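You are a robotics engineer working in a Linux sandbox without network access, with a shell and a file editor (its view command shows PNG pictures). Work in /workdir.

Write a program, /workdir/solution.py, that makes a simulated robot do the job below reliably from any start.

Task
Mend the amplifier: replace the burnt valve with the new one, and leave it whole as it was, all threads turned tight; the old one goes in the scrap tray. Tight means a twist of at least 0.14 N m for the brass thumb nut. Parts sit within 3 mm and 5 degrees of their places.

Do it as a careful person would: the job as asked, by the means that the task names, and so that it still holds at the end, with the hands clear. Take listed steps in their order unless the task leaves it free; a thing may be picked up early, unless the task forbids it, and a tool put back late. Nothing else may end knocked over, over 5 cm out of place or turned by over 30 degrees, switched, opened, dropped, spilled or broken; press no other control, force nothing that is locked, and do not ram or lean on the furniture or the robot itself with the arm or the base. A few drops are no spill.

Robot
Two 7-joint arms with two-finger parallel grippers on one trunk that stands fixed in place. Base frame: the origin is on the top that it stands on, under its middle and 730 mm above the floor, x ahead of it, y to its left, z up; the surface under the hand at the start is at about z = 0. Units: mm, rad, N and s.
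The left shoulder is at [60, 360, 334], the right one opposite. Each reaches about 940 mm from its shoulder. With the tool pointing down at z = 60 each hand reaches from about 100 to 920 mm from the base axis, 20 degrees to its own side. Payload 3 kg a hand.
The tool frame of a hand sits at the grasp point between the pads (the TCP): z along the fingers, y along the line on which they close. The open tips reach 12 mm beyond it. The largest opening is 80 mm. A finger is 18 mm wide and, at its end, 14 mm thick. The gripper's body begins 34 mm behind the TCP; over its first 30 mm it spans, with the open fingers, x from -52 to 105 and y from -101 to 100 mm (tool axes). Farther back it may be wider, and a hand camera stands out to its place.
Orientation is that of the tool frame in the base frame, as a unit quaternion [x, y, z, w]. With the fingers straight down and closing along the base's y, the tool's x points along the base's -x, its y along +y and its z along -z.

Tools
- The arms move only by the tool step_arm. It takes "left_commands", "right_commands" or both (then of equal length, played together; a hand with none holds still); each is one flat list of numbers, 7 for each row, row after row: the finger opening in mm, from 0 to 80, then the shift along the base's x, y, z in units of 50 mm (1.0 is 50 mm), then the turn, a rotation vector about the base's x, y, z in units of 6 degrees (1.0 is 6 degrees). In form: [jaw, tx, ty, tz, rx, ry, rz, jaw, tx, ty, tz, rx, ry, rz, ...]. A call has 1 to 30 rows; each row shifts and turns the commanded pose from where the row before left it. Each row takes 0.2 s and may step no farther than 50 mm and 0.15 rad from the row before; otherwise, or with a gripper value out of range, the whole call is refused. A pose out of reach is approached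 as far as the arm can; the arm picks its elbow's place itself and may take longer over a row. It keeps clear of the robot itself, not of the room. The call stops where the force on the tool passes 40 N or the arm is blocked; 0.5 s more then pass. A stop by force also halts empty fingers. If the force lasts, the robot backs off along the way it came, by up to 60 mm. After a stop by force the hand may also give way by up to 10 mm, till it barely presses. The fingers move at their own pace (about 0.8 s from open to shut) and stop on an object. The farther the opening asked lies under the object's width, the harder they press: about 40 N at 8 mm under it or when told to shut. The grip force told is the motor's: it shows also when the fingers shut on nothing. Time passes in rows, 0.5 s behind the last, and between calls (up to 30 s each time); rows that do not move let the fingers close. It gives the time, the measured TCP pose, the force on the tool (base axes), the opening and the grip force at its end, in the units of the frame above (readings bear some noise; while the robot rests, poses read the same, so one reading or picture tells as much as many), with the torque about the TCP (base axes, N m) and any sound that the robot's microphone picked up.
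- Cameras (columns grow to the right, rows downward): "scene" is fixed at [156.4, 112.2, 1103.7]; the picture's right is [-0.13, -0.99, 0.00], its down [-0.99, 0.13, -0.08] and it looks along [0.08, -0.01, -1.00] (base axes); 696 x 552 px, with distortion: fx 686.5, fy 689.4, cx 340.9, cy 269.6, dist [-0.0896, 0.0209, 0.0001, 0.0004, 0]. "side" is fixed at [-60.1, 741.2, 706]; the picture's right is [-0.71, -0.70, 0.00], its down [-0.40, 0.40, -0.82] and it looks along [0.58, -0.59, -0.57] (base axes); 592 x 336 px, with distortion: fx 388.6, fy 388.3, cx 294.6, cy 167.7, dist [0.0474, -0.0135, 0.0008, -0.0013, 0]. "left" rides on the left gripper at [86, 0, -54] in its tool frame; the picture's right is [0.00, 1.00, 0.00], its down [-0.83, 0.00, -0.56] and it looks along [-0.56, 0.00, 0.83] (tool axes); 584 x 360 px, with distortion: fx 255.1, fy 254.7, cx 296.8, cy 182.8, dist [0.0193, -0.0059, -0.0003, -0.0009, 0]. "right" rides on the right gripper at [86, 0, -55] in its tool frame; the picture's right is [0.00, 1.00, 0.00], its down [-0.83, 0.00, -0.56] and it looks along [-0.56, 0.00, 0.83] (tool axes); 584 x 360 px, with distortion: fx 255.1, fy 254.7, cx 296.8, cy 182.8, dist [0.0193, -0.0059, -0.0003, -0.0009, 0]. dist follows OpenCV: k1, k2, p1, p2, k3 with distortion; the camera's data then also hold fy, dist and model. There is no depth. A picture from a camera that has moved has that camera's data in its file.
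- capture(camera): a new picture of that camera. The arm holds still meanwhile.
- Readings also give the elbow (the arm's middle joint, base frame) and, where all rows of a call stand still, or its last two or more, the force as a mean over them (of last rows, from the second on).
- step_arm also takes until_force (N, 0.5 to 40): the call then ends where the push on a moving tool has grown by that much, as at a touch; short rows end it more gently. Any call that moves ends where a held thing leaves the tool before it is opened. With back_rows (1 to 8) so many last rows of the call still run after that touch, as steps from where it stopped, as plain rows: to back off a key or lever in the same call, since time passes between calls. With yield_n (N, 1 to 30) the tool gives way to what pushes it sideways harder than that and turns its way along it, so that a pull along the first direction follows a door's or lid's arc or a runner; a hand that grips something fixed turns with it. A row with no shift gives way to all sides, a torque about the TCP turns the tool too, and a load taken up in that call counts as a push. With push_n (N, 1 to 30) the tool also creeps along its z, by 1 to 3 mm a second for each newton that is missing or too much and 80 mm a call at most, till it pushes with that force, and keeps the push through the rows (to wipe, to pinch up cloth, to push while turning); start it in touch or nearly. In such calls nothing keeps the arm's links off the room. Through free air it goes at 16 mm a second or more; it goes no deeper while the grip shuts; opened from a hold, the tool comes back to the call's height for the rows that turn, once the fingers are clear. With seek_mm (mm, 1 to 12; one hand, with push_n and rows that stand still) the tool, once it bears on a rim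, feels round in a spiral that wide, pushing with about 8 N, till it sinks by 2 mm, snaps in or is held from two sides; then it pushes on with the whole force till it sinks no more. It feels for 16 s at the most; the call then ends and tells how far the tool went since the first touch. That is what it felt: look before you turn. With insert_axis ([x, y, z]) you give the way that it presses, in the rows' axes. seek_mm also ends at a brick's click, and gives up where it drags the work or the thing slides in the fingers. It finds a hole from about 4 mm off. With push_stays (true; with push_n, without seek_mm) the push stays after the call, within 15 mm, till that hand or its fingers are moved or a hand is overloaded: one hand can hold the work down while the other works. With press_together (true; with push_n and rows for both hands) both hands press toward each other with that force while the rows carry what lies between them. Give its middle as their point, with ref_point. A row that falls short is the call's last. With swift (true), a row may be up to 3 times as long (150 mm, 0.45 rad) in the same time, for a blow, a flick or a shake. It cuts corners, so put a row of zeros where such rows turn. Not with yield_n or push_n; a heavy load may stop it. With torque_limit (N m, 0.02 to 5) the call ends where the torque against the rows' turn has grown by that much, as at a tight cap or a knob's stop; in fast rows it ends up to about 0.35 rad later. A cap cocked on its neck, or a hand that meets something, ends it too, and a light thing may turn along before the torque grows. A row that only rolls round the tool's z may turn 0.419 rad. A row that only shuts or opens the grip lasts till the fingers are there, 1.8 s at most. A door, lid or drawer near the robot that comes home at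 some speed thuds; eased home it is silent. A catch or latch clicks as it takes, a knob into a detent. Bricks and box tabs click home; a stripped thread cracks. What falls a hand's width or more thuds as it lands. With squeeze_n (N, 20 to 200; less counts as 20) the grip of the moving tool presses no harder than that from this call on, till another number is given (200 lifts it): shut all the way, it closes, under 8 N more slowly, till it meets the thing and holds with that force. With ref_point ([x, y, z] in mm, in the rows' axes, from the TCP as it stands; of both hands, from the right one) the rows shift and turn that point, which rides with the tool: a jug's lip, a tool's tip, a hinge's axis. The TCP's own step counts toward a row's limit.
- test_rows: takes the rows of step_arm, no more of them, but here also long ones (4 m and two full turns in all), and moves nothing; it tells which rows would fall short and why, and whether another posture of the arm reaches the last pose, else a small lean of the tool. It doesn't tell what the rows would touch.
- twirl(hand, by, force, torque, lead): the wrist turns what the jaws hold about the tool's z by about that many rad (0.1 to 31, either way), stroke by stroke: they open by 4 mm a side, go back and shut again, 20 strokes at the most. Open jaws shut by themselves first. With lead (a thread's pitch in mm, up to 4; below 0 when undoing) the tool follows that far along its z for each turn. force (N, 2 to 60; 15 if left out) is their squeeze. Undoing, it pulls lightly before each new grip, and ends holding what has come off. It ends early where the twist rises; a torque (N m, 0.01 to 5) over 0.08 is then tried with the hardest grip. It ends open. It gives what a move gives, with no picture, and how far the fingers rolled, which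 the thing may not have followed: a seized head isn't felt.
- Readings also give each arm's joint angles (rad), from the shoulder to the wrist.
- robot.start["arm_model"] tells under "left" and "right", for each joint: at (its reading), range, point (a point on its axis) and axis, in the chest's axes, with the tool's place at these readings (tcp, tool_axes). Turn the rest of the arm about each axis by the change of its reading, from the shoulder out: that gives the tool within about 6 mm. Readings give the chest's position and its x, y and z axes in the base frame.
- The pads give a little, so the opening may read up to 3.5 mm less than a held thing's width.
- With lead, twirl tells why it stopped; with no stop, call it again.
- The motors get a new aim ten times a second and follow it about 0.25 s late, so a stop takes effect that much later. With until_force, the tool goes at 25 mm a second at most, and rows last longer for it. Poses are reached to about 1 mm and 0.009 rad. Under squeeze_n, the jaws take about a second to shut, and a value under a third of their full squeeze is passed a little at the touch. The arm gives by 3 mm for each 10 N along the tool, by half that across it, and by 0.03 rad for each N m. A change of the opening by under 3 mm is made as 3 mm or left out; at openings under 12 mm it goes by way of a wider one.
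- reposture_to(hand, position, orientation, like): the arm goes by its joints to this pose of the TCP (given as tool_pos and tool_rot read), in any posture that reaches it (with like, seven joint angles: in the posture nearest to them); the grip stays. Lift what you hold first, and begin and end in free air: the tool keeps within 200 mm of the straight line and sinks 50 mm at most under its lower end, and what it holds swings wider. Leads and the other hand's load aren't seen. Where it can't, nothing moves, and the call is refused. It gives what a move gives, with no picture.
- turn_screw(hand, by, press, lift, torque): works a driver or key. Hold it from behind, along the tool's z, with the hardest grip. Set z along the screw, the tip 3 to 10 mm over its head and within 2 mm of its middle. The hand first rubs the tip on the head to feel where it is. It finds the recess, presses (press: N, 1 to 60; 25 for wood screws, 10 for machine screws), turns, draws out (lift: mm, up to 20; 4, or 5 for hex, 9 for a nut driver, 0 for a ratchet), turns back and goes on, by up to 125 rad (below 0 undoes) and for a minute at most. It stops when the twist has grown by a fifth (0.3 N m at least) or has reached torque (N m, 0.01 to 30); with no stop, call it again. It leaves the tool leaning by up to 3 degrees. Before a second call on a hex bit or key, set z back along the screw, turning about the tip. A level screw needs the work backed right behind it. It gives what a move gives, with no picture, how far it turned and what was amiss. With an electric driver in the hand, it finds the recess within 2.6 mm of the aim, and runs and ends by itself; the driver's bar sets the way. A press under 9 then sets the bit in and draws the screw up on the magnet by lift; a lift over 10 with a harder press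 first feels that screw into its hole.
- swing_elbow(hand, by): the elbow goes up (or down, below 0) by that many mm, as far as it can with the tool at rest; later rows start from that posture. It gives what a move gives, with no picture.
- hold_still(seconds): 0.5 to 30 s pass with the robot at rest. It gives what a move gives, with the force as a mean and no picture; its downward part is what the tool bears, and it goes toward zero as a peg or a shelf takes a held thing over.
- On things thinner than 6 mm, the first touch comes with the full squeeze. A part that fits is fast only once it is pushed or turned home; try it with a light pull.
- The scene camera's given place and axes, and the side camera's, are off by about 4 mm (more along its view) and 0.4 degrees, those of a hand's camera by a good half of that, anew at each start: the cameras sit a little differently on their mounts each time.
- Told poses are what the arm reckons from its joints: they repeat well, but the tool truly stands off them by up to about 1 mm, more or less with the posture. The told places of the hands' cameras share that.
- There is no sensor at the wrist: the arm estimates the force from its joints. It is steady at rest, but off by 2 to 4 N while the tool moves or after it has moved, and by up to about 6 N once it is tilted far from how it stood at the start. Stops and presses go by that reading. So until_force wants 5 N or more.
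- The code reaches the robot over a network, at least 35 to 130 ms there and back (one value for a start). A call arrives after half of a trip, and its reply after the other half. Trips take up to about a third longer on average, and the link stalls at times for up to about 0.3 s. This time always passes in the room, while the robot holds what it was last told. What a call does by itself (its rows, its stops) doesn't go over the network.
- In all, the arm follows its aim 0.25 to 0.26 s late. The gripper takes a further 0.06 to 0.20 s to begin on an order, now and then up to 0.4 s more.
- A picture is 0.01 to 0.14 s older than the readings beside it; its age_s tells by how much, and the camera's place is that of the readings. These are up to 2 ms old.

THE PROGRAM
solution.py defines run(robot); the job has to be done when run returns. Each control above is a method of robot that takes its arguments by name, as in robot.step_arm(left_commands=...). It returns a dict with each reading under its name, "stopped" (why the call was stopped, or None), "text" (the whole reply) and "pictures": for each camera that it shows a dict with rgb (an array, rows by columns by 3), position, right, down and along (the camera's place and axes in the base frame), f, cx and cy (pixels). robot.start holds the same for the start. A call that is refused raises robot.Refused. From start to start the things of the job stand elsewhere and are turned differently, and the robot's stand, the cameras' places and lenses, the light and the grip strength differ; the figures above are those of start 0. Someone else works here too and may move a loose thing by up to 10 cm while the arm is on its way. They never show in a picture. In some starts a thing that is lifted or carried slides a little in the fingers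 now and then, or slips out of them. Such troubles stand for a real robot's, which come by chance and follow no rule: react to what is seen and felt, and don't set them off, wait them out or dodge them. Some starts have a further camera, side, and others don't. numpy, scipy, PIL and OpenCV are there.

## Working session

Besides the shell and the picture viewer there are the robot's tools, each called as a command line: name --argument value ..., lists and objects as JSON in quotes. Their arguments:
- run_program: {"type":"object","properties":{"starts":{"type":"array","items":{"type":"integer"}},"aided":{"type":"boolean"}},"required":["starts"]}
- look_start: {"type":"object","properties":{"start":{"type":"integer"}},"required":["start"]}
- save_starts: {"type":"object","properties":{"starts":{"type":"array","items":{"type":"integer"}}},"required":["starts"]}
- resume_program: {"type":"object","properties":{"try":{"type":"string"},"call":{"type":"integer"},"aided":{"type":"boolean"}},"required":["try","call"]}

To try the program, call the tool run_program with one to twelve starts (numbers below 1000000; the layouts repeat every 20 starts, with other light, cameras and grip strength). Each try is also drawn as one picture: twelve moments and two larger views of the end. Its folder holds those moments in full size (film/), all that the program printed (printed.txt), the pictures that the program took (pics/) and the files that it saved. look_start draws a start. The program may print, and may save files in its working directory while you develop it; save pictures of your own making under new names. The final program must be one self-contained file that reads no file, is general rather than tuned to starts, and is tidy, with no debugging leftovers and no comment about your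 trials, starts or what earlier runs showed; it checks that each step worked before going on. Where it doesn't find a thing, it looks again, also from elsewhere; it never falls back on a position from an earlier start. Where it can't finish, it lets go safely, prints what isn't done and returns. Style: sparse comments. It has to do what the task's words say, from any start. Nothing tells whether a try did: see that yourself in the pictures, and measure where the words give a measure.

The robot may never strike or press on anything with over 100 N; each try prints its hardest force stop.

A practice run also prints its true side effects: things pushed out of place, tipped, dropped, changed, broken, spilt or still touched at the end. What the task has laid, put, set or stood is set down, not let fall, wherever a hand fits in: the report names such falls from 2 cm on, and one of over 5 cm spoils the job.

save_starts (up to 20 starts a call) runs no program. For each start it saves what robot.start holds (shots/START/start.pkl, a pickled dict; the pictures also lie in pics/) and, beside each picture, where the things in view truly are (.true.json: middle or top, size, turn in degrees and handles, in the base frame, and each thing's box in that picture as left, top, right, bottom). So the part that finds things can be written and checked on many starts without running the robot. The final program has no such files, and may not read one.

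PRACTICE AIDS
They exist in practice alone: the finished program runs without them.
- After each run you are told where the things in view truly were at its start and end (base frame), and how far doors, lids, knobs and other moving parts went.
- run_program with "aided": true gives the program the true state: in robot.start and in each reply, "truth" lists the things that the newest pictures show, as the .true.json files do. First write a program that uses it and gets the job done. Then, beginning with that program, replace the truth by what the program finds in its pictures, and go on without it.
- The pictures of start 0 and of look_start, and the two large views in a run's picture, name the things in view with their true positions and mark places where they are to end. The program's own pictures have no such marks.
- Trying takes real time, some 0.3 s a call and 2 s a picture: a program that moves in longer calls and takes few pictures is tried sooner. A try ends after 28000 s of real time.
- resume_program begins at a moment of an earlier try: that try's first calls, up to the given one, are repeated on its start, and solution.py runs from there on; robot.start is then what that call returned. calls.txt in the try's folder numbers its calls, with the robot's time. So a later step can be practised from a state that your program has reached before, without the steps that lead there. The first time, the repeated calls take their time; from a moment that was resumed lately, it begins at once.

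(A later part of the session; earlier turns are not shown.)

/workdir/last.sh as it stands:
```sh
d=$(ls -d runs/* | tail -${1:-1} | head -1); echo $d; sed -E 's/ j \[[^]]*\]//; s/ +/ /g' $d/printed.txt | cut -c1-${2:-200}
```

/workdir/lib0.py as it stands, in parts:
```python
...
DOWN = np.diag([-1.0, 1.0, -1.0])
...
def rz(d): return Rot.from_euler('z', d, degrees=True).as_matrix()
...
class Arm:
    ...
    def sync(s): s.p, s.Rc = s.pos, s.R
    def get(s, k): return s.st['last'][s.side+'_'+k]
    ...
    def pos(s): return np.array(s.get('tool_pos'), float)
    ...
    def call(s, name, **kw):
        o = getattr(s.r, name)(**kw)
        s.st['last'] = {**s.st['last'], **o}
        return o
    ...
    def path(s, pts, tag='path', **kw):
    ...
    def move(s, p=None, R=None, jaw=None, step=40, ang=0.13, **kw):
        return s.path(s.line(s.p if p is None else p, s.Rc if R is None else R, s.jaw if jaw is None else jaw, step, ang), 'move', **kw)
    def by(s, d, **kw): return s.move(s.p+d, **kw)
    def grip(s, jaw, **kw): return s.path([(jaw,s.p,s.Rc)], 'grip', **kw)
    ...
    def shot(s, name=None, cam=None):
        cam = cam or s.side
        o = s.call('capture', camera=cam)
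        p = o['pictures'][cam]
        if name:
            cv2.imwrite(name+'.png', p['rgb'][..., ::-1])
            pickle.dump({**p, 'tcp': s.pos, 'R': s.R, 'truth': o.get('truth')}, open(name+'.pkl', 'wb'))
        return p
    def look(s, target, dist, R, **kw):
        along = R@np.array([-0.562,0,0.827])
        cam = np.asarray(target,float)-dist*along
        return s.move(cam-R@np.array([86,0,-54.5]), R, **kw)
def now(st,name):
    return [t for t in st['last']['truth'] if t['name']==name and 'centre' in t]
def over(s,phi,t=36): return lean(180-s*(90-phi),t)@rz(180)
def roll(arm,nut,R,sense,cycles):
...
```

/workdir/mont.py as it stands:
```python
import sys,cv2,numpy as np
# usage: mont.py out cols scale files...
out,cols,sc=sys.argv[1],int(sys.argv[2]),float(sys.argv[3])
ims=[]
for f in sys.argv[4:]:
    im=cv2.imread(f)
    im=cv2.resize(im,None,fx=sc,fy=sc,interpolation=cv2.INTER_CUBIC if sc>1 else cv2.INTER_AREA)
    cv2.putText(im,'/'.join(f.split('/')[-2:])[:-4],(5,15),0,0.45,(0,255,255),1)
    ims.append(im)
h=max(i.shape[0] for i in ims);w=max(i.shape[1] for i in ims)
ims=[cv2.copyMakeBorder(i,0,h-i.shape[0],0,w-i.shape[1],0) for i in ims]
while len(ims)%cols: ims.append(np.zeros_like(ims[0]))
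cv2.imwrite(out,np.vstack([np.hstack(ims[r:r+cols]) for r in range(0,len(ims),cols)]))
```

```bash
cd /workdir; for r in 014 015 016 017 018 019 020 021; do echo "=== $r"; sed -n '/^def run/,$p' runs/${r}_start0/solution.py; done
```

```text
=== 014
def run(robot):
    st = {'last': dict(robot.start)}
    L, Rr = Arm(robot,'left',st), Arm(robot,'right',st)
    y0=125
    def tell(*names): print('T',[(t['name'][:9],t['centre'],t['yaw'],t['tilt']) for n in names for t in now(st,n)])
    R=rz(-90)@DOWN
    QUIET[0]=True
    L.move([352.5,y0+56,215],R,step=15); L.shot('s0')
    L.move([250,y0-50,225]); L.move([245,y0-80,150]);  L.move([245,y0-80,82]); L.move([245,y0-80,66],until_force=6,step=5); L.shot('s1'); L.grip(60); L.by(Z*40); L.shot('s2'); L.by(Z*120); tell('valve shield')
    L.look([352,y0+56,70],200,DOWN,jaw=50); L.shot('b1')
    L.move([330,y0+56,150],DOWN); L.shot('b2')
    L.move([352.5,y0+56,190],DOWN); L.move([352.5,y0+56,190],R); L.shot('b3')
    L.move([352.5,y0+56,150]); L.shot('b4')
    QUIET[0]=False
    L.move([352.5,y0+56,112],step=10); L.shot('b5')
    L.grip(0,squeeze_n=30); L.shot('b6')
    for i in range(7): L.by(Z*2.5); 
    L.shot('b7'); tell('valve shield','amplifier chassis','burnt valve')
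=== 015
def run(robot):
    st = {'last': dict(robot.start)}
    L, Rr = Arm(robot,'left',st), Arm(robot,'right',st)
    y0=125
    def tell(*names): print('T',[(t['name'][:9],t['centre'],t['yaw'],t['tilt']) for n in names for t in now(st,n)])
    QUIET[0]=True
    L.by(Z*120); L.move([400,y0+100,400],DOWN,jaw=80); L.move([340,y0+520,450],DOWN)
    o=robot.test_rows(right_commands=[80,0,10,-2,0,0,0, 80,0,10,0,0,0,0, 80,0,-10,0,0,0,15]); print({k:v for k,v in o.items() if k!='pictures'})
    o=robot.test_rows(right_commands=[80,0,10,-2,0,0,0]); print({k:v for k,v in o.items() if k!='pictures'})
    A=Rr; R=rz(90)@DOWN
    A.move([400,y0,300],DOWN); A.shot('a0')
    QUIET[0]=False
    A.move([352.5,y0+56,215],R,jaw=56); A.shot('s0')
    A.move([352.5,y0+56,150]); A.move([352.5,y0+56,122],step=10); A.grip(0,squeeze_n=30); A.by(Z*15,step=5); A.move([352.5,y0+56,215],step=20)
    A.move([400,y0-185,215],step=30); A.move([400,y0-185,82],step=30); A.move([400,y0-185,66],until_force=6,step=5); A.grip(56); A.by(Z*40); A.shot('s2'); A.by(Z*100); tell('valve shield')
    A.move([352.5,y0+56,215],jaw=44); A.move([352.5,y0+56,150]); A.shot('b4')
    A.move([352.5,y0+56,114],step=10); A.grip(0,squeeze_n=30); A.shot('b6'); A.by(Z*20,step=3); A.by(Z*85,step=20); A.shot('b7')
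    A.move([439,y0-290,220],DOWN,step=30)
    Rt=lean(-70,58)@rz(180); A.move(R=lean(-70,0)@rz(180))
    A.move([444,y0-303,120],Rt,step=30); A.shot('t0'); A.move([444,y0-303,65],step=15); A.move([444,y0-303,40],until_force=5,step=5); A.shot('t1'); A.shot('t1s','side'); tell('burnt valve'); A.grip(50); A.shot('t2'); A.by(Z*60); A.shot('t3'); tell('burnt valve','scrap tray')
    A.by(Z*100); A.move([400,y0,300],DOWN,jaw=80)
    QUIET[0]=True
    A.look([352,y0+56,60],150,lean(0,30)@rz(180)); A.shot('k0')
    A.look([352,y0+56,60],170,DOWN); A.shot('k1')
=== 016
def run(robot):
    st = {'last': dict(robot.start)}
    L, Rr = Arm(robot,'left',st), Arm(robot,'right',st)
    y0=125
    def tell(*names): print('T',[(t['name'][:9],t['centre'],t['yaw'],t['tilt']) for n in names for t in now(st,n)])
    QUIET[0]=True
    Rr.by(Z*130); Rr.move([400,-300,400],DOWN); Rr.move([400,-520,430])
    A=L
    A.move([440,y0+250,280],lean(0,30)@rz(180),jaw=80); A.shot('v0')
    A.look([427,y0+250,26],150,lean(0,34)@rz(180)); A.shot('blk')
    A.by(Z*60)
    v=now(st,'new valve')[0]; c=np.array(v['centre']); g=v['yaw']; a=rz(g)[:,0]
    R=rz(g)@DOWN
    QUIET[0]=False
    A.move(c+a*8+Z*110,R,jaw=44); A.shot('v1'); A.move([*(c+a*8)[:2],39.5],step=15); A.shot('v2'); A.grip(0,squeeze_n=25); A.shot('v3'); A.by(Z*30,step=10); A.shot('v4'); tell('new valve')
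    A.move([408,y0+340,70],DOWN,step=20); A.move([408,y0+340,35],until_force=5,step=6); A.grip(44); A.by(Z*70); A.shot('v5'); tell('new valve')
    v=now(st,'new valve')[0]; c=np.array(v['centre']); g=v['yaw']; a=rz(g)[:,0]
    R=rz(g)@ry(45)@DOWN; p=c+a*13; p[2]=28.5
    A.move(p+Z*80,R,jaw=50); A.shot('w0'); A.move(p+Z*25); A.shot('w1'); A.move(p,step=10); A.shot('w2'); A.grip(0,squeeze_n=30); A.shot('w3'); A.by(Z*70,step=15); A.shot('w4'); tell('new valve')
    R=rz(-60)@ry(-45)@DOWN
    A.move(A.p+Z*20,rz(-30)@DOWN); A.move([427,y0+250,115],R); A.shot('w5'); A.shot('w5s','side'); tell('new valve')
=== 017
def run(robot):
    st = {'last': dict(robot.start)}
    L, Rr = Arm(robot,'left',st), Arm(robot,'right',st)
    y0=125
    def tell(*names): print('T',[(t['name'][:9],t['centre'],t['yaw'],t['tilt']) for n in names for t in now(st,n)])
    A=L; print(A.get('elbow'))
    R=rz(-60)@ry(-47)@DOWN
    base=np.array([427,y0+250,0])-rz(-60)[:,0]*3.5
    A.move(base+Z*90,R); A.shot('i0'); tell('new valve')
    for i,d in enumerate([(0,0),(1.5,0),(-1.5,0),(0,1.5),(0,-1.5),(3,0),(0,3),(0,0)]):
        QUIET[0]=True
        A.move(base+[*d,86]); 
        if i==0: A.shot('i1')
        print('offset',d)
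        A.move(base+[*d,60],until_force=5,step=5); A.shot(f'j{i}'); tell('new valve')
        if i<7: A.move([*A.p[:2],86],step=10)
    A.grip(50); A.shot('i2'); tell('new valve'); A.by(-R[:,2]*50); A.by(Z*60); A.shot('i3'); tell('new valve')
    A.move([427,y0+250,170],DOWN,jaw=60); A.shot('i4'); A.move([427,y0+250,110]); A.shot('i5'); A.move([427,y0+250,79]); A.shot('i6')
    for k in (-60,-120,-180): A.move(R=rz(k)@DOWN); A.shot(f'i7{k}')
    QUIET[0]=False; A.still(1)
=== 018
def run(robot):
    st = {'last': dict(robot.start)}
    L, Rr = Arm(robot,'left',st), Arm(robot,'right',st)
    y0=125
    def tell(*names): print('T',[(t['name'][:9],t['centre'],t['yaw'],t['tilt']) for n in names for t in now(st,n)])
    A=L; QUIET[0]=True
    A.move([426.3,y0+250,79],rz(-190)@DOWN,jaw=44); A.shot('g0'); A.grip(0,squeeze_n=200); A.shot('g1'); A.by(Z*30,step=10); A.by(Z*80); A.shot('g2'); tell('new valve')
    R=rz(-40)@DOWN
    A.move([427,y0+250,190],R); A.shot('g3'); A.move([353,y0+56,190]); A.shot('g4'); A.move([353,y0+56,150]); A.shot('g5'); tell('new valve')
    for i,(d,w) in enumerate([((3,0),0),((0,2),0),((0,0),25),((0,0),12),((1.2,0),0),((0,0),6),((0,0),0)]):
        b=np.array([353+d[0],y0+56+d[1],0])
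        A.move(b+Z*134,rz(w)@R); 
        print('offset',d,w)
        A.move(b+Z*108,until_force=5,step=5); A.shot(f'j{i}'); tell('new valve')
        if i<6: A.move([*A.p[:2],134],step=10)
    QUIET[0]=False
    for i in range(6): A.by(-Z*2)
    A.shot('k'); tell('new valve','amplifier chassis')
=== 019
def run(robot):
    st = {'last': dict(robot.start)}
    L, Rr = Arm(robot,'left',st), Arm(robot,'right',st)
    y0=125
    def tell(*names): print('T',[(t['name'][:9],t['centre'],t['yaw'],t['tilt']) for n in names for t in now(st,n)])
    A=L; R=rz(-39)@DOWN
    for i,(d,w) in enumerate([((0,0),0),((0,0),10),((0,0),20),((0,0),0)]):
        b=np.array([353.6+d[0],y0+55.2+d[1],0])
        A.move(b+Z*134,rz(w)@R); 
        print('offset',d,w)
        A.move(b+Z*108,until_force=3,step=2.5); A.shot(f'j{i}'); tell('new valve')
        if i<3: A.move([*A.p[:2],134],step=10)
    for i in range(6): A.by(-Z*1.5)
    A.shot('k'); tell('new valve','amplifier chassis')
=== 020
def run(robot):
    st = {'last': dict(robot.start)}
    L, Rr = Arm(robot,'left',st), Arm(robot,'right',st)
    y0=125
    def tell(*names): print('T',[(t['name'][:9],t['centre'],t['yaw'],t['tilt']) for n in names for t in now(st,n)])
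    A=L; R=rz(-39)@DOWN
    for i in range(9): A.by(-Z*2)
    A.shot('k'); tell('new valve','amplifier chassis')
    A.by(Z*4); A.by(Z*3); A.by(Z*3); A.by(Z*3);  A.by(Z*3)
    QUIET[0]=True
    for d in ((2,0),(-1.5,1.5),(0,-3)):
        A.move([*A.p[:2],134],step=4); A.move([353.6+d[0],180.2+d[1],131]); 
        o=A.path([(0,A.p,A.Rc)]*3,'seek',push_n=20,seek_mm=5); print(o['text'].split('chest axes')[1][55:]); A.sync(); A.shot(); tell('new valve')
=== 021
def run(robot):
    st = {'last': dict(robot.start)}
    L, Rr = Arm(robot,'left',st), Arm(robot,'right',st)
    y0=125
    def tell(*names): print('T',[(t['name'][:9],t['centre'],t['yaw'],t['tilt']) for n in names for t in now(st,n)])
    A=L; R=rz(-39)@DOWN
    QUIET[0]=True
    for d,w in (((2,0),0),((-1.5,1.5),0),((0,-3),0),((0,0),8),((0,0),16)):
        A.move([*A.p[:2],134],step=4); A.move([353.4+d[0],180.2+d[1],130],rz(w)@R); print(d,w)
        o=A.path([(0,A.p,A.Rc)]*3,'seek',push_n=10,seek_mm=5); print(o['text'].split('chest axes')[1][55:]); A.sync(); A.shot(); tell('new valve')
```

```bash
cd /workdir; cat > body.py <<'EOF'
def run(robot):
    st = {'last': dict(robot.start)}
    L, Rr = Arm(robot,'left',st), Arm(robot,'right',st)
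    y0=125
    def tell(*names): print('T',[(t['name'][:9],t['centre'],t['yaw'],t['tilt']) for n in names for t in now(st,n)])
    QUIET[0]=True
    Rr.by(Z*100); Rr.move([400,-300,400],DOWN,jaw=80); Rr.move([400,-520,430])
    A=L; R=rz(-90)@DOWN
    A.move([400,y0,330],DOWN); A.move([353,y0,330],R)
    for s in (1,-1):
        A.look([353,y0+s*124,76],200,R); A.shot(f'st{s}a')
        A.move([353,y0+s*124-60,215],R); A.shot(f'st{s}b')
        A.move([353,y0+s*124-40,200],R); A.shot(f'st{s}c')
    A.move([353,y0,266],R,jaw=40); A.move([250,y0-40,266]); 
    for s in (1,-1):
        A.move([245,-165+s*124-50,160],R); A.shot(f'ft{s}')
    A.move([245,-165,160]); A.shot('c0'); A.move([245,-165,121],step=15); A.shot('c1'); A.grip(0,squeeze_n=200); A.shot('c2')
    A.move([245,-165,266],step=20); A.shot('c3'); A.move([250,y0-40,266],step=25); A.move([353.3,y0,266],step=25); A.shot('c4'); tell('valve cage','amplifier chassis')
    QUIET[0]=False
    A.move([353.3,y0,195],step=15); A.shot('c5')
    for d,w in (((0,0),0),((1.5,0),0),((-1.5,0),0),((0,1.5),0),((0,-1.5),0),((0,0),.7),((0,0),-.7),((2.5,0),0),((0,2.5),0),((0,0),1.3)):
        QUIET[0]=True
        A.move([353.3+d[0],y0+d[1],190],rz(w)@R); print(d,w)
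        A.move([*A.p[:2],167],until_force=5,step=5); A.shot(); tell('valve cage')
        A.move([*A.p[:2],190],step=8)
EOF
cat lib0.py body.py > solution.py
```

```text
(no output)
```

resume_program --try "022_start0" --call 361 --aided true

```text
start 0: the program crashed; ended at 453 s after 22 calls; force stops 0; side effects: none; picture: runs/023_start0/film.png
truly, at the start (base frame, mm): valve cage middle [352.0, 125.0, 117.0], turned -90.0 degrees; new valve middle [389.0, 397.0, 25.0], turned -123.0 degrees; output valve middle [352.0, 125.0, 93.0], turned -90.0 degrees; rectifier valve middle [352.0, 69.0, 90.0], turned -90.0 degrees; valve shield middle [352.0, 181.0, 98.0], turned -90.0 degrees; brass thumb nut middle [352.0, 249.0, 70.0], turned -90.0 degrees; brass thumb nut middle [352.0, 1.0, 70.0], turned -90.0 degrees; scrap tray top [439.0, -165.0, 14.0], turned -90.0 degrees; leaflet middle [604.0, 125.0, 143.0], turned -90.0 degrees; scrap tray middle [439.0, -165.0, 24.0], turned -90.0 degrees; amplifier chassis middle [385.0, 125.0, 66.0], turned -90.0 degrees
truly, at the end (base frame, mm): valve cage middle [245.0, -165.0, 67.0], turned -90.0 degrees; new valve middle [354.0, 180.0, 88.0], turned -90.0 degrees; output valve middle [353.0, 125.0, 93.0], turned -90.0 degrees; rectifier valve middle [353.0, 69.0, 90.0], turned -90.0 degrees; valve shield middle [353.0, 181.0, 98.0], turned -90.0 degrees; brass thumb nut middle [386.0, 256.0, 67.0], turned -8.0 degrees; brass thumb nut middle [383.0, -6.0, 67.0], turned -67.0 degrees; burnt valve middle [433.0, -167.0, 28.0], turned -156.0 degrees; scrap tray top [439.0, -165.0, 14.0], turned -90.0 degrees; scrap tray middle [439.0, -165.0, 24.0], turned -90.0 degrees; amplifier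 chassis middle [386.0, 125.0, 66.0], turned -90.0 degrees; blue job board middle [440.0, 125.0, 13.0], turned -90.0 degrees
453.3 l move cmd [ 244.6 -244.9  159.5] at [ 244.6 -244.9  159.5] rerr 0.00 F [-0.9, -0.3, -3.0] T [0.05, 0.11, 0.12] op 39.9 0.1 j [-1.53 -0.49  2.78  1.89  0.24  0.81 -0.44] ['left hand out of reach, approached as far as the arm can: ro']
halt
```

```bash
cd /workdir; cut -c1-260 runs/013_start0/printed.txt | sed -E 's/ +/ /g' | head -16; cat runs/023_start0/printed.txt | cut -c1-400; cat runs/023_start0/calls.txt | tail -25; python mont.py v/m.png 3 0.75 runs/023_start0/st*.png runs/023_start0/ft*.png
```

```text
180.4 l move cmd [352.5 125. 260. ] at [353.3 124.8 259.6] rerr 0.47 F [1.8, -3.1, -1.0] T [0.4, 0.27, 0.09] op 40.1 0.1 j [ 0.42 -0.44 0.26 2.71 0.14 0.87 -1.01] 
181.4 l move cmd [352.5 125. 200. ] at [353.4 125.3 200. ] rerr 0.37 F [0.1, -3.4, -0.4] T [0.34, 0.12, 0.11] op 40.1 0.0 j [ 0.41 -0.3 0.28 2.77 0.13 0.67 -0.99] 
182.6 l move cmd [352.5 125. 171. ] at [353.6 125.3 170.5] rerr 0.37 F [1.1, -2.6, 1.2] T [0.32, 0.15, 0.13] op 40.1 0.1 j [ 0.4 -0.21 0.3 2.79 0.11 0.56 -0.98] 
183.8 l grip cmd [352.5 125. 171. ] at [353.4 125.3 170.5] rerr 0.27 F [-0.4, -2.5, 3.7] T [0.61, 0.08, 0.22] op 11.8 39.6 j [ 0.4 -0.22 0.3 2.79 0.11 0.56 -0.98] 
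185.2 l move cmd [352.5 125. 191. ] at [353.3 124.8 190.3] rerr 0.37 F [0.6, -0.9, -6.1] T [0.23, 0.12, 0.03] op 11.8 40.0 j [ 0.41 -0.27 0.29 2.78 0.13 0.64 -0.99] 
186.8 l move cmd [352.5 125. 266. ] at [352.9 125.5 265.8] rerr 0.37 F [1.1, -1.5, -5.8] T [0.22, 0.12, -0.01] op 11.8 40.4 j [ 0.43 -0.45 0.25 2.7 0.14 0.89 -1. ] 
188.4 l move cmd [250. 85. 266.] at [250.5 85.2 265.2] rerr 0.27 F [2.3, -1.2, -4.4] T [0.25, 0.36, 0.14] op 11.8 39.6 j [ 0.58 -0.63 0.4 2.81 0.29 0.95 -0.83] 
191.2 l move cmd [ 245. -165. 266.] at [ 245.6 -165.1 265.4] rerr 0.37 F [0.2, -2.1, -4.6] T [0.21, 0.2, 0.06] op 11.8 39.9 j [ 0.56 0.13 0.69 2.12 -0.1 0.93 -0.27] 
192.9 l move cmd [ 245. -165. 130.] at [ 245.5 -165.1 129. ] rerr 0.37 F [-0.4, -1.0, -4.5] T [0.16, -0.06, 0.04] op 11.8 40.2 j [ 0.65 0.41 0.57 2.18 -0.36 0.65 -0.1 ] 
194.3 l move cmd [ 245. -165. 120.4] at [ 245.2 -164.6 120.4] rerr 0.37 F [-1.2, -2.1, -3.1] T [0.35, -0.1, 0.08] op 11.8 40.0 j [ 0.66 0.42 0.56 2.18 -0.37 0.63 -0.08] ["stopped in row 3 (left hand): the force on the tool changed by as much as was ask
195.5 l grip cmd [ 245. -165. 120.4] at [ 245.2 -164.6 120.4] rerr 0.24 F [-2.3, -1.6, 1.1] T [0.29, -0.23, 0.08] op 39.9 0.0 j [ 0.66 0.42 0.56 2.18 -0.38 0.63 -0.08] 
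196.4 l move cmd [ 245. -165. 180.4] at [ 245.2 -164.9 180.9] rerr 0.24 F [-0.7, -1.0, -3.0] T [0.24, -0.11, 0.0] op 39.9 0.1 j [ 0.6 0.29 0.64 2.18 -0.25 0.74 -0.17] 
T [('valve cag', [245.0, -165.0, 67.0], -90.0, 0)]
197.7 l move cmd [ 245. -165. 280.4] at [ 245.3 -164.7 280. ] rerr 0.23 F [0.9, -1.0, -2.7] T [0.08, 0.16, 0.05] op 39.9 0.1 j [ 0.55 0.1 0.7 2.11 -0.08 0.96 -0.29] 
200.8 l move cmd [400. 125. 300.] at [400. 125.8 299.7] rerr 0.20 F [-0.3, -4.8, -0.7] T [0.46, -0.1, 0.1] op 79.8 0.1 j [ 0.18 -0.4 0.41 2.55 0.19 0.98 0.46] 
202.3 l move cmd [325.6 181. 210.9] at [325.5 181.4 210.9] rerr 0.38 F [0.5, -1.0, -1.4] T [0.15, 0.01, 0.1] op 79.8 0.0 j [ 0.27 -0.55 0.39 2.93 0.29 0.75 0.38] 
453.3 l move cmd [ 244.6 -244.9  159.5] at [ 244.6 -244.9  159.5] rerr 0.00 F [-0.9, -0.3, -3.0] T [0.05, 0.11, 0.12] op 39.9 0.1 j [-1.53 -0.49  2.78  1.89  0.24  0.81 -0.44] ['left hand out of reach, approached as far as the arm can: ro']
halt
359 423.8 s step_arm
360 424.9 s step_arm
361 424.9 s capture
362 426.1 s step_arm
363 429.4 s step_arm
364 431.3 s step_arm
365 434.6 s step_arm
366 437.8 s step_arm
367 439.6 s step_arm
368 439.6 s capture
369 440.8 s step_arm
370 440.9 s capture
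371 441.7 s step_arm
372 441.7 s capture
373 443.3 s step_arm
374 443.4 s capture
375 444.6 s step_arm
376 444.6 s capture
377 445.4 s step_arm
378 445.5 s capture
379 447.4 s step_arm
380 448.5 s step_arm
381 450.3 s step_arm
382 450.4 s capture
383 453.3 s step_arm
```

View /workdir/v/m.png

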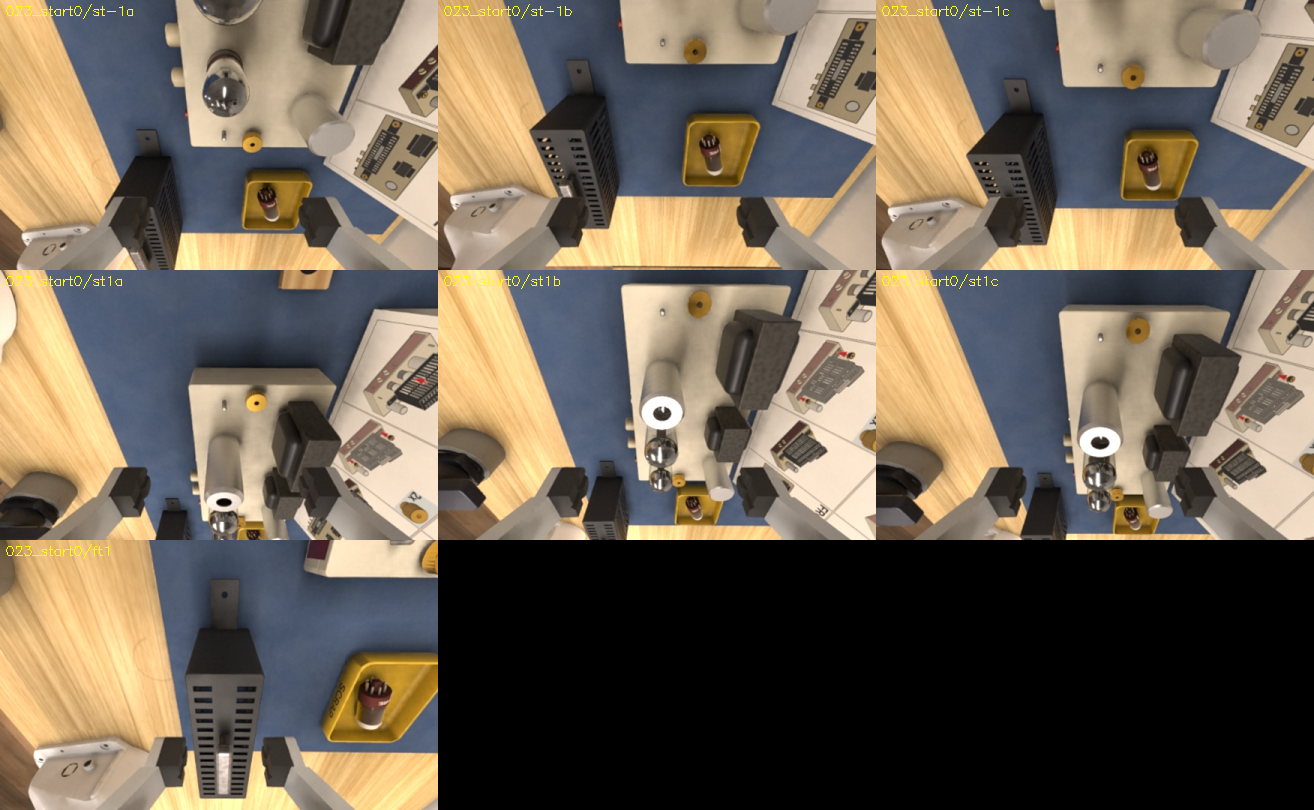

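```bash
cd /workdir; cat > body.py <<'EOF'
def run(robot):
    st = {'last': dict(robot.start)}
    L, Rr = Arm(robot,'left',st), Arm(robot,'right',st)
    y0=125
    def tell(*names): print('T',[(t['name'][:9],t['centre'],t['yaw'],t['tilt']) for n in names for t in now(st,n)])
    QUIET[0]=True
    Rr.by(Z*100); Rr.move([400,-300,400],DOWN,jaw=80); Rr.move([400,-520,430])
    A=L; R=rz(-90)@DOWN
    print(A.get('joint angles'))
    o=A.call('reposture_to',hand='left',position=[480,360,400],orientation=[0,1,0,0],like=[0,-.3,0,2.3,0,1.1,0]); print(o['text']); A.sync()
    A.move([400,y0,330],DOWN); A.move([353,y0,330],R)
    A.move([353,y0,266],R,jaw=40); A.move([250,y0-40,266]); 
    A.move([245,-165,160]); A.shot('c0'); A.move([245,-165,121],step=15); A.shot('c1'); A.grip(0,squeeze_n=200); A.shot('c2')
    QUIET[0]=False
    A.move([245,-165,266],step=20); A.shot('c3'); A.move([250,y0-40,266],step=25); A.move([353.3,y0,266],step=25); A.shot('c4'); tell('valve cage','amplifier chassis')
    A.move([353.3,y0,195],step=15); A.shot('c5')
    for d,w in (((0,0),0),((1.5,0),0),((-1.5,0),0),((0,1.5),0),((0,-1.5),0),((0,0),.7),((0,0),-.7),((2.5,0),0),((0,2.5),0),((0,0),1.3)):
        QUIET[0]=True
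        A.move([353.3+d[0],y0+d[1],190],rz(w)@R); print(d,w)
        A.move([*A.p[:2],167],until_force=5,step=5); A.shot(); tell('valve cage')
        A.move([*A.p[:2],190],step=8)
EOF
cat lib0.py body.py > solution.py
```

```text
(no output)
```

resume_program --try "022_start0" --call 361 --aided true

```text
start 0: the program ran to its end; ended at 482 s after 61 calls; force stops 0; side effects: valve cage is still touched; picture: runs/024_start0/film.png
truly, at the start (base frame, mm): valve cage middle [352.0, 125.0, 117.0], turned -90.0 degrees; new valve middle [389.0, 397.0, 25.0], turned -123.0 degrees; output valve middle [352.0, 125.0, 93.0], turned -90.0 degrees; rectifier valve middle [352.0, 69.0, 90.0], turned -90.0 degrees; valve shield middle [352.0, 181.0, 98.0], turned -90.0 degrees; brass thumb nut middle [352.0, 249.0, 70.0], turned -90.0 degrees; brass thumb nut middle [352.0, 1.0, 70.0], turned -90.0 degrees; scrap tray top [439.0, -165.0, 14.0], turned -90.0 degrees; leaflet middle [604.0, 125.0, 143.0], turned -90.0 degrees; scrap tray middle [439.0, -165.0, 24.0], turned -90.0 degrees; amplifier chassis middle [385.0, 125.0, 66.0], turned -90.0 degrees
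truly, at the end (base frame, mm): valve cage middle [354.0, 125.0, 136.0], turned -89.0 degrees; output valve middle [353.0, 125.0, 93.0], turned -90.0 degrees; rectifier valve middle [353.0, 69.0, 90.0], turned -90.0 degrees; valve shield middle [353.0, 181.0, 98.0], turned -90.0 degrees; brass thumb nut middle [386.0, 256.0, 67.0], turned -8.0 degrees; brass thumb nut middle [383.0, -6.0, 67.0], turned -67.0 degrees; burnt valve middle [433.0, -167.0, 28.0], turned -156.0 degrees; scrap tray top [439.0, -165.0, 14.0], turned -90.0 degrees; amplifier chassis middle [386.0, 125.0, 66.0], turned -90.0 degrees; blue job board middle [440.0, 125.0, 13.0], turned -90.0 degrees; leaflet middle [604.0, 125.0, 143.0], turned -90.0 degrees; scrap tray middle [439.0, -165.0, 24.0], turned -90.0 degrees
 ['stopped in row 3 (left hand): the force on the tool changed ']
T [('valve cag', [355.0, 125.0, 131.0], -90.0, 1)]
(-1.5, 0) 0
462.2 l move cmd [351.8 125.  184.9] at [352.7 125.2 184.9] rerr 0.46 F [-0.4, -1.4, -3.9] T [0.14, -0.06, 0.01] op 11.8 40.1 j [ 0.52 -0.26  0.16  2.79  0.08  0.61 -0.95] ['stopped in row 3 (left hand): the force on the tool changed ']
T [('valve cag', [352.0, 125.0, 131.0], -90.0, 1)]
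(0, 1.5) 0
464.9 l move cmd [353.3 126.5 186.4] at [354.3 127.  186.4] rerr 0.46 F [1.2, -0.7, -4.7] T [0.13, 0.16, 0.02] op 11.8 40.3 j [ 0.52 -0.26  0.16  2.78  0.08  0.62 -0.95] ['stopped in row 3 (left hand): the force on the tool changed ']
T [('valve cag', [354.0, 126.0, 132.0], -90.0, 0)]
(0, -1.5) 0
467.6 l move cmd [353.3 123.5 186.3] at [353.8 123.6 186.3] rerr 0.46 F [0.8, -1.8, -4.5] T [0.25, 0.12, 0.01] op 11.8 40.4 j [ 0.52 -0.25  0.17  2.78  0.08  0.62 -0.94] ['stopped in row 3 (left hand): the force on the tool changed ']
T [('valve cag', [353.0, 123.0, 132.0], -90.0, 1)]
(0, 0) 0.7
470.3 l move cmd [353.3 125.  186.2] at [354.4 125.8 186.2] rerr 0.34 F [0.1, -0.8, -4.0] T [0.11, 0.15, 0.07] op 11.8 39.9 j [ 0.52 -0.26  0.16  2.78  0.08  0.62 -0.94] ['stopped in row 3 (left hand): the force on the tool changed ']
T [('valve cag', [354.0, 125.0, 132.0], -89.0, 1)]
(0, 0) -0.7
473.1 l move cmd [353.3 125.  184.4] at [354.1 125.6 184.4] rerr 0.52 F [0.5, -4.0, -3.7] T [0.36, 0.09, -0.01] op 11.8 39.5 j [ 0.53 -0.25  0.16  2.79  0.08  0.61 -0.96] ['stopped in row 3 (left hand): the force on the tool changed ']
T [('valve cag', [353.0, 125.0, 130.0], -90.0, 1)]
(2.5, 0) 0
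475.9 l move cmd [355.8 125.  186.3] at [356.9 125.  186.3] rerr 0.47 F [-0.7, -2.4, -2.1] T [0.19, 0.06, 0.14] op 11.8 40.7 j [ 0.52 -0.25  0.16  2.78  0.08  0.61 -0.96] ['stopped in row 3 (left hand): the force on the tool changed ']
T [('valve cag', [356.0, 124.0, 132.0], -90.0, 1)]
(0, 2.5) 0
478.6 l move cmd [353.3 127.5 186.2] at [354.2 127.9 186.2] rerr 0.49 F [0.6, -1.2, -1.5] T [0.63, 0.15, 0.18] op 11.8 40.2 j [ 0.52 -0.26  0.15  2.79  0.08  0.61 -0.96] ['stopped in row 3 (left hand): the force on the tool changed ']
T [('valve cag', [353.0, 127.0, 132.0], -90.0, 1)]
(0, 0) 1.3
481.3 l move cmd [353.3 125.  186.1] at [353.5 125.7 186.1] rerr 0.40 F [2.1, -0.5, -3.6] T [0.09, 0.31, 0.05] op 11.8 40.0 j [ 0.52 -0.26  0.16  2.79  0.08  0.61 -0.94] ['stopped in row 3 (left hand): the force on the tool changed ']
T [('valve cag', [353.0, 125.0, 132.0], -89.0, 1)]
```

```bash
cd /workdir; ./last.sh 1 190
```

```text
runs/024_start0
[-0.927, -0.51, 0.106, 2.272, 0.049, 1.381, -0.846]
time_s: 433.6
left_tool_pos: [480.5, 359.4, 399.7]
left_tool_rot: [0.001, 1.0, 0.002, -0.001]
left_force: [-1.0, -0.7, -2.1]
left_torque: [0.13, 0.08, -0.04]
left_opening: 80.0
left_grip_force: 0.0
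left_joint angles: [0.002, -0.431, 0.002, 2.337, -0.002, 1.236, 0.002]
left_elbow: [2.9, 360.0, 656.0]
right_tool_pos: [398.8, -519.5, 430.1]
right_tool_rot: [0.002, 1.0, -0.001, 0.003]
right_force: [1.4, 1.1, 0.1]
right_torque: [0.2, 0.09, 0.06]
right_opening: 80.0
right_grip_force: 0.0
right_joint angles: [0.059, -0.646, -0.391, 2.379, -0.237, 1.372, -0.206]
right_elbow: [-67.1, -398.8, 631.9]
chest position: [-0.0, 0.1, 334.0]
chest axes: [[1.0, -0.0001, 0.0], [0.0001, 1.0, 0.0], [0.0, 0.0, 1.0]]
447.6 l move cmd [ 245. -165. 266.] at [ 245.5 -164. 266.8] rerr 0.41 F [-1.6, -2.9, -6.4] T [0.38, -0.03, -0.09] op 11.8 39.7 
450.4 l move cmd [250. 85. 266.] at [250.2 85.2 265.5] rerr 0.41 F [0.7, -2.2, -4.3] T [0.17, 0.12, 0.08] op 11.8 39.9 
452.0 l move cmd [353.3 125. 266. ] at [353.8 125.4 266.1] rerr 0.41 F [-0.2, -2.1, -5.2] T [0.18, 0.06, 0.02] op 11.8 40.7 
T [('valve cag', [354.0, 125.0, 212.0], -90.0, 0), ('amplifier', [386.0, 125.0, 66.0], -90.0, 0)]
453.7 l move cmd [353.3 125. 195. ] at [354.3 125.4 195. ] rerr 0.41 F [-0.9, -1.0, -3.4] T [0.19, -0.12, 0.18] op 11.8 40.1 
(0, 0) 0
456.3 l move cmd [353.3 125. 171.6] at [353.9 125.4 171.6] rerr 0.30 F [-0.3, -0.7, -5.5] T [0.26, -0.1, 0.06] op 11.8 39.9 ['stopped in row 5 (left hand): the force on the tool changed ']
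T [('valve cag', [353.0, 125.0, 117.0], -90.0, 0)]
(1.5, 0) 0
459.4 l move cmd [354.8 125. 185.4] at [355.4 125.7 185.4] rerr 0.41 F [1.6, -1.6, -4.5] T [0.32, 0.16, -0.02] op 11.8 40.0 ['stopped in row 3 (left hand): the force on the tool changed ']
T [('valve cag', [355.0, 125.0, 131.0], -90.0, 1)]
(-1.5, 0) 0
462.2 l move cmd [351.8 125. 184.9] at [352.7 125.2 184.9] rerr 0.46 F [-0.4, -1.4, -3.9] T [0.14, -0.06, 0.01] op 11.8 40.1 ['stopped in row 3 (left hand): the force on the tool changed ']
T [('valve cag', [352.0, 125.0, 131.0], -90.0, 1)]
(0, 1.5) 0
464.9 l move cmd [353.3 126.5 186.4] at [354.3 127. 186.4] rerr 0.46 F [1.2, -0.7, -4.7] T [0.13, 0.16, 0.02] op 11.8 40.3 ['stopped in row 3 (left hand): the force on the tool changed ']
T [('valve cag', [354.0, 126.0, 132.0], -90.0, 0)]
(0, -1.5) 0
467.6 l move cmd [353.3 123.5 186.3] at [353.8 123.6 186.3] rerr 0.46 F [0.8, -1.8, -4.5] T [0.25, 0.12, 0.01] op 11.8 40.4 ['stopped in row 3 (left hand): the force on the tool changed ']
T [('valve cag', [353.0, 123.0, 132.0], -90.0, 1)]
(0, 0) 0.7
470.3 l move cmd [353.3 125. 186.2] at [354.4 125.8 186.2] rerr 0.34 F [0.1, -0.8, -4.0] T [0.11, 0.15, 0.07] op 11.8 39.9 ['stopped in row 3 (left hand): the force on the tool changed ']
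T [('valve cag', [354.0, 125.0, 132.0], -89.0, 1)]
(0, 0) -0.7
473.1 l move cmd [353.3 125. 184.4] at [354.1 125.6 184.4] rerr 0.52 F [0.5, -4.0, -3.7] T [0.36, 0.09, -0.01] op 11.8 39.5 ['stopped in row 3 (left hand): the force on the tool changed ']
T [('valve cag', [353.0, 125.0, 130.0], -90.0, 1)]
(2.5, 0) 0
475.9 l move cmd [355.8 125. 186.3] at [356.9 125. 186.3] rerr 0.47 F [-0.7, -2.4, -2.1] T [0.19, 0.06, 0.14] op 11.8 40.7 ['stopped in row 3 (left hand): the force on the tool changed ']
T [('valve cag', [356.0, 124.0, 132.0], -90.0, 1)]
(0, 2.5) 0
478.6 l move cmd [353.3 127.5 186.2] at [354.2 127.9 186.2] rerr 0.49 F [0.6, -1.2, -1.5] T [0.63, 0.15, 0.18] op 11.8 40.2 ['stopped in row 3 (left hand): the force on the tool changed ']
T [('valve cag', [353.0, 127.0, 132.0], -90.0, 1)]
(0, 0) 1.3
481.3 l move cmd [353.3 125. 186.1] at [353.5 125.7 186.1] rerr 0.40 F [2.1, -0.5, -3.6] T [0.09, 0.31, 0.05] op 11.8 40.0 ['stopped in row 3 (left hand): the force on the tool changed ']
T [('valve cag', [353.0, 125.0, 132.0], -89.0, 1)]
```

```bash
cd /workdir; cat > body.py <<'EOF'
def run(robot):
    st = {'last': dict(robot.start)}
    L, Rr = Arm(robot,'left',st), Arm(robot,'right',st)
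    y0=125
    def tell(*names): print('T',[(t['name'][:9],t['centre'],t['yaw'],t['tilt']) for n in names for t in now(st,n)])
    QUIET[0]=True
    Rr.by(Z*100); Rr.move([400,-300,400],DOWN,jaw=80); Rr.move([400,-520,430])
    A=L; R=rz(-90)@DOWN
    o=A.call('reposture_to',hand='left',position=[480,360,400],orientation=[0,1,0,0],like=[0,-.3,0,2.3,0,1.1,0]); A.sync()
    A.move([400,y0,330],DOWN); A.move([353,y0,330],R)
    A.move([353,y0,266],R,jaw=40); A.move([250,y0-40,266]); 
    A.move([245,-165,160]); A.move([245,-165,121],step=15); A.grip(0,squeeze_n=200)
    A.move([245,-165,266],step=20); A.move([250,y0-40,266],step=25); A.move([353.3,y0,266],step=25)
    A.move([353.3,y0,195],step=15)
    for d,w in (((2,0),0),((0,-2.5),0),((-2,2),0),((0,0),.7),((1.5,1.5),-.5),((0,0),0)):
        A.move([353.3+d[0],y0+d[1],189],rz(w)@R); print(d,w)
        o=A.path([(0,A.p,A.Rc)]*3,'seek',push_n=5,seek_mm=4); print(o['text'].split('chest axes')[1][55:]); A.sync(); A.shot(); tell('valve cage','amplifier chassis')
        if d!=(0,0) or w: A.move([*A.p[:2],190],step=8)
    A.grip(40); A.by(Z*60); A.shot('c6'); tell('valve cage','amplifier chassis')
    A.by(Z*100); A.move([400,y0,330],DOWN); A.move([340,y0+520,450],DOWN)
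    for arm,other,s,pk in ((Rr,L,1,(386,256)),(L,Rr,-1,(383,-6))):
        QUIET[0]=True
        if s<0: Rr.move([400,y0,330],DOWN,jaw=80); Rr.move([400,-300,400]); Rr.move([400,-520,430])
        arm.move([400,y0,330], DOWN)
        nut=np.array([353.3,y0+s*124,80.5]); p=np.array([pk[0]-1.5,pk[1],77.5]); R=over(s,35)
        arm.move(nut+[0,0,150],R,jaw=28); arm.shot(f'm{s}_150'); arm.move(p+Z*40); arm.shot(f'm{s}_40'); arm.move(p,step=10); arm.shot(f'm{s}_0')
        QUIET[0]=False
        arm.grip(0,squeeze_n=25); arm.shot(f'm{s}_g'); arm.move([*p[:2],98],step=10); arm.shot(f'm{s}_up'); tell('brass thumb nut')
        arm.move([*nut[:2],98],step=15); arm.shot(f'm{s}_ov'); tell('brass thumb nut')
        a,b=(50,20) if s>0 else (20,50)
        arm.move(R=over(s,a))
        arm.move([*nut[:2],78],until_force=5,step=4); arm.shot(f'm{s}_t'); tell('brass thumb nut')
        arm.by(-Z*1.5); arm.move(R=over(s,b),ang=.07); arm.shot(f'm{s}_s'); tell('brass thumb nut')
        z0=arm.pos[2]; arm.by(Z*4); print('pull',arm.pos[2]-z0); arm.by(-Z*4)
        QUIET[0]=True
        nut[2]=84
        for it in range(7):
            roll(arm,nut,over(s,25),-1,5); nut[2]=max(80.5,nut[2]-.8); arm.shot(f'q{s}_{it}'); tell('brass thumb nut')
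        QUIET[0]=False
        for it in range(3):
            arm.move(nut,over(s,a),jaw=32); arm.grip(0,squeeze_n=35); arm.move(nut,over(s,b),ang=.07); arm.shot(); tell('brass thumb nut','amplifier chassis'); arm.grip(32)
        QUIET[0]=True
        arm.move(nut,over(s,35)); arm.by(Z*150)
    L.move([400,y0,330],DOWN); L.shot('end')
EOF
cat lib0.py body.py > solution.py
```

```text
(no output)
```

resume_program --try "022_start0" --call 361 --aided true

```text
start 0: the program ran to its end; ended at 734 s after 181 calls; force stops 0; side effects: none; picture: runs/025_start0/film.png
truly, at the start (base frame, mm): valve cage middle [352.0, 125.0, 117.0], turned -90.0 degrees; new valve middle [389.0, 397.0, 25.0], turned -123.0 degrees; output valve middle [352.0, 125.0, 93.0], turned -90.0 degrees; rectifier valve middle [352.0, 69.0, 90.0], turned -90.0 degrees; valve shield middle [352.0, 181.0, 98.0], turned -90.0 degrees; brass thumb nut middle [352.0, 249.0, 70.0], turned -90.0 degrees; brass thumb nut middle [352.0, 1.0, 70.0], turned -90.0 degrees; scrap tray top [439.0, -165.0, 14.0], turned -90.0 degrees; leaflet middle [604.0, 125.0, 143.0], turned -90.0 degrees; scrap tray middle [439.0, -165.0, 24.0], turned -90.0 degrees; amplifier chassis middle [385.0, 125.0, 66.0], turned -90.0 degrees
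truly, at the end (base frame, mm): valve cage middle [353.0, 126.0, 117.0], turned -90.0 degrees; output valve middle [353.0, 125.0, 93.0], turned -90.0 degrees; rectifier valve middle [353.0, 69.0, 90.0], turned -90.0 degrees; valve shield middle [353.0, 181.0, 98.0], turned -90.0 degrees; brass thumb nut middle [353.0, 249.0, 70.0], turned -32.0 degrees; brass thumb nut middle [353.0, 1.0, 70.0], turned -114.0 degrees; burnt valve middle [433.0, -167.0, 28.0], turned -156.0 degrees; scrap tray top [439.0, -165.0, 14.0], turned -90.0 degrees; amplifier chassis middle [386.0, 125.0, 66.0], turned -90.0 degrees; leaflet middle [604.0, 125.0, 143.0], turned -90.0 degrees; blue job board middle [440.0, 125.0, 13.0], turned -90.0 degrees; scrap tray middle [439.0, -165.0, 24.0], turned -90.0 degrees
1.0, 70.0], -99.0, 0)]
710.2 l move cmd [353.3   1.   80.5] at [352.3   0.7  80.2] rerr 0.60 F [-0.6, 0.1, 2.5] T [-0.24, 0.08, 0.15] op 32.3 0.0 j [ 0.53  0.49  0.52  2.18 -0.79  1.16 -0.3 ] 
711.3 l grip cmd [353.3   1.   80.5] at [352.5   0.7  80.2] rerr 0.48 F [-1.6, 0.6, 3.4] T [-0.26, 0.04, 0.06] op 21.0 30.9 j [ 0.53  0.49  0.52  2.18 -0.79  1.16 -0.3 ] 
713.5 l move cmd [353.3   1.   80.5] at [352.8   0.8  80. ] rerr 0.41 F [-1.6, 1.1, 0.7] T [0.17, -0.16, 0.16] op 20.8 29.3 j [ 0.52  0.4   0.53  2.35 -1.1   0.96 -0.51] 
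T [('brass thu', [353.0, 249.0, 70.0], -32.0, 0), ('brass thu', [353.0, 1.0, 70.0], -107.0, 0), ('amplifier', [386.0, 125.0, 66.0], -90.0, 0)]
715.6 l grip cmd [353.3   1.   80.5] at [352.7   0.8  80. ] rerr 0.41 F [-3.1, 0.1, 0.1] T [0.11, -0.11, 0.03] op 31.7 0.0 j [ 0.52  0.4   0.53  2.35 -1.11  0.96 -0.51] 
717.2 l move cmd [353.3   1.   80.5] at [352.5   1.1  80.1] rerr 0.44 F [-1.5, -1.0, 0.2] T [0.07, -0.12, 0.15] op 31.7 0.1 j [ 0.53  0.48  0.52  2.19 -0.79  1.15 -0.3 ] 
718.5 l grip cmd [353.3   1.   80.5] at [352.6   0.9  80.3] rerr 0.40 F [-2.9, -0.8, 3.0] T [0.01, -0.03, 0.11] op 20.8 31.5 j [ 0.53  0.48  0.52  2.19 -0.79  1.15 -0.31] 
720.7 l move cmd [353.3   1.   80.5] at [352.2   0.5  80.2] rerr 0.52 F [-0.1, -2.0, 2.1] T [0.2, -0.11, 0.15] op 20.8 32.2 j [ 0.53  0.39  0.52  2.35 -1.11  0.95 -0.51] 
T [('brass thu', [353.0, 249.0, 70.0], -32.0, 0), ('brass thu', [353.0, 1.0, 70.0], -114.0, 0), ('amplifier', [386.0, 125.0, 66.0], -90.0, 0)]
721.7 l grip cmd [353.3   1.   80.5] at [352.1   0.5  80.1] rerr 0.54 F [-2.2, -1.0, 1.8] T [0.1, -0.17, 0.1] op 31.7 0.1 j [ 0.53  0.39  0.52  2.35 -1.11  0.95 -0.51] 
723.3 l move cmd [353.3   1.   80.5] at [352.4   0.6  80.2] rerr 0.18 F [-2.7, -1.1, 0.9] T [0.13, -0.17, 0.01] op 31.7 0.1 j [ 0.54  0.48  0.51  2.18 -0.78  1.15 -0.31] 
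724.5 l grip cmd [353.3   1.   80.5] at [352.5   0.5  80.1] rerr 0.18 F [-2.1, -1.6, 1.2] T [0.14, -0.01, 0.12] op 20.8 31.6 j [ 0.54  0.48  0.51  2.18 -0.78  1.15 -0.31] 
726.6 l move cmd [353.3   1.   80.5] at [352.5   0.7  79.9] rerr 0.53 F [0.2, -1.0, 2.3] T [0.0, 0.07, 0.11] op 20.8 31.8 j [ 0.54  0.39  0.51  2.35 -1.11  0.95 -0.51] 
T [('brass thu', [353.0, 249.0, 70.0], -32.0, 0), ('brass thu', [353.0, 1.0, 70.0], -114.0, 0), ('amplifier', [386.0, 125.0, 66.0], -90.0, 0)]
727.6 l grip cmd [353.3   1.   80.5] at [352.5   0.7  79.8] rerr 0.53 F [-1.2, -0.2, 2.0] T [-0.02, 0.06, 0.07] op 31.7 0.1 j [ 0.54  0.39  0.51  2.35 -1.11  0.95 -0.51]
```

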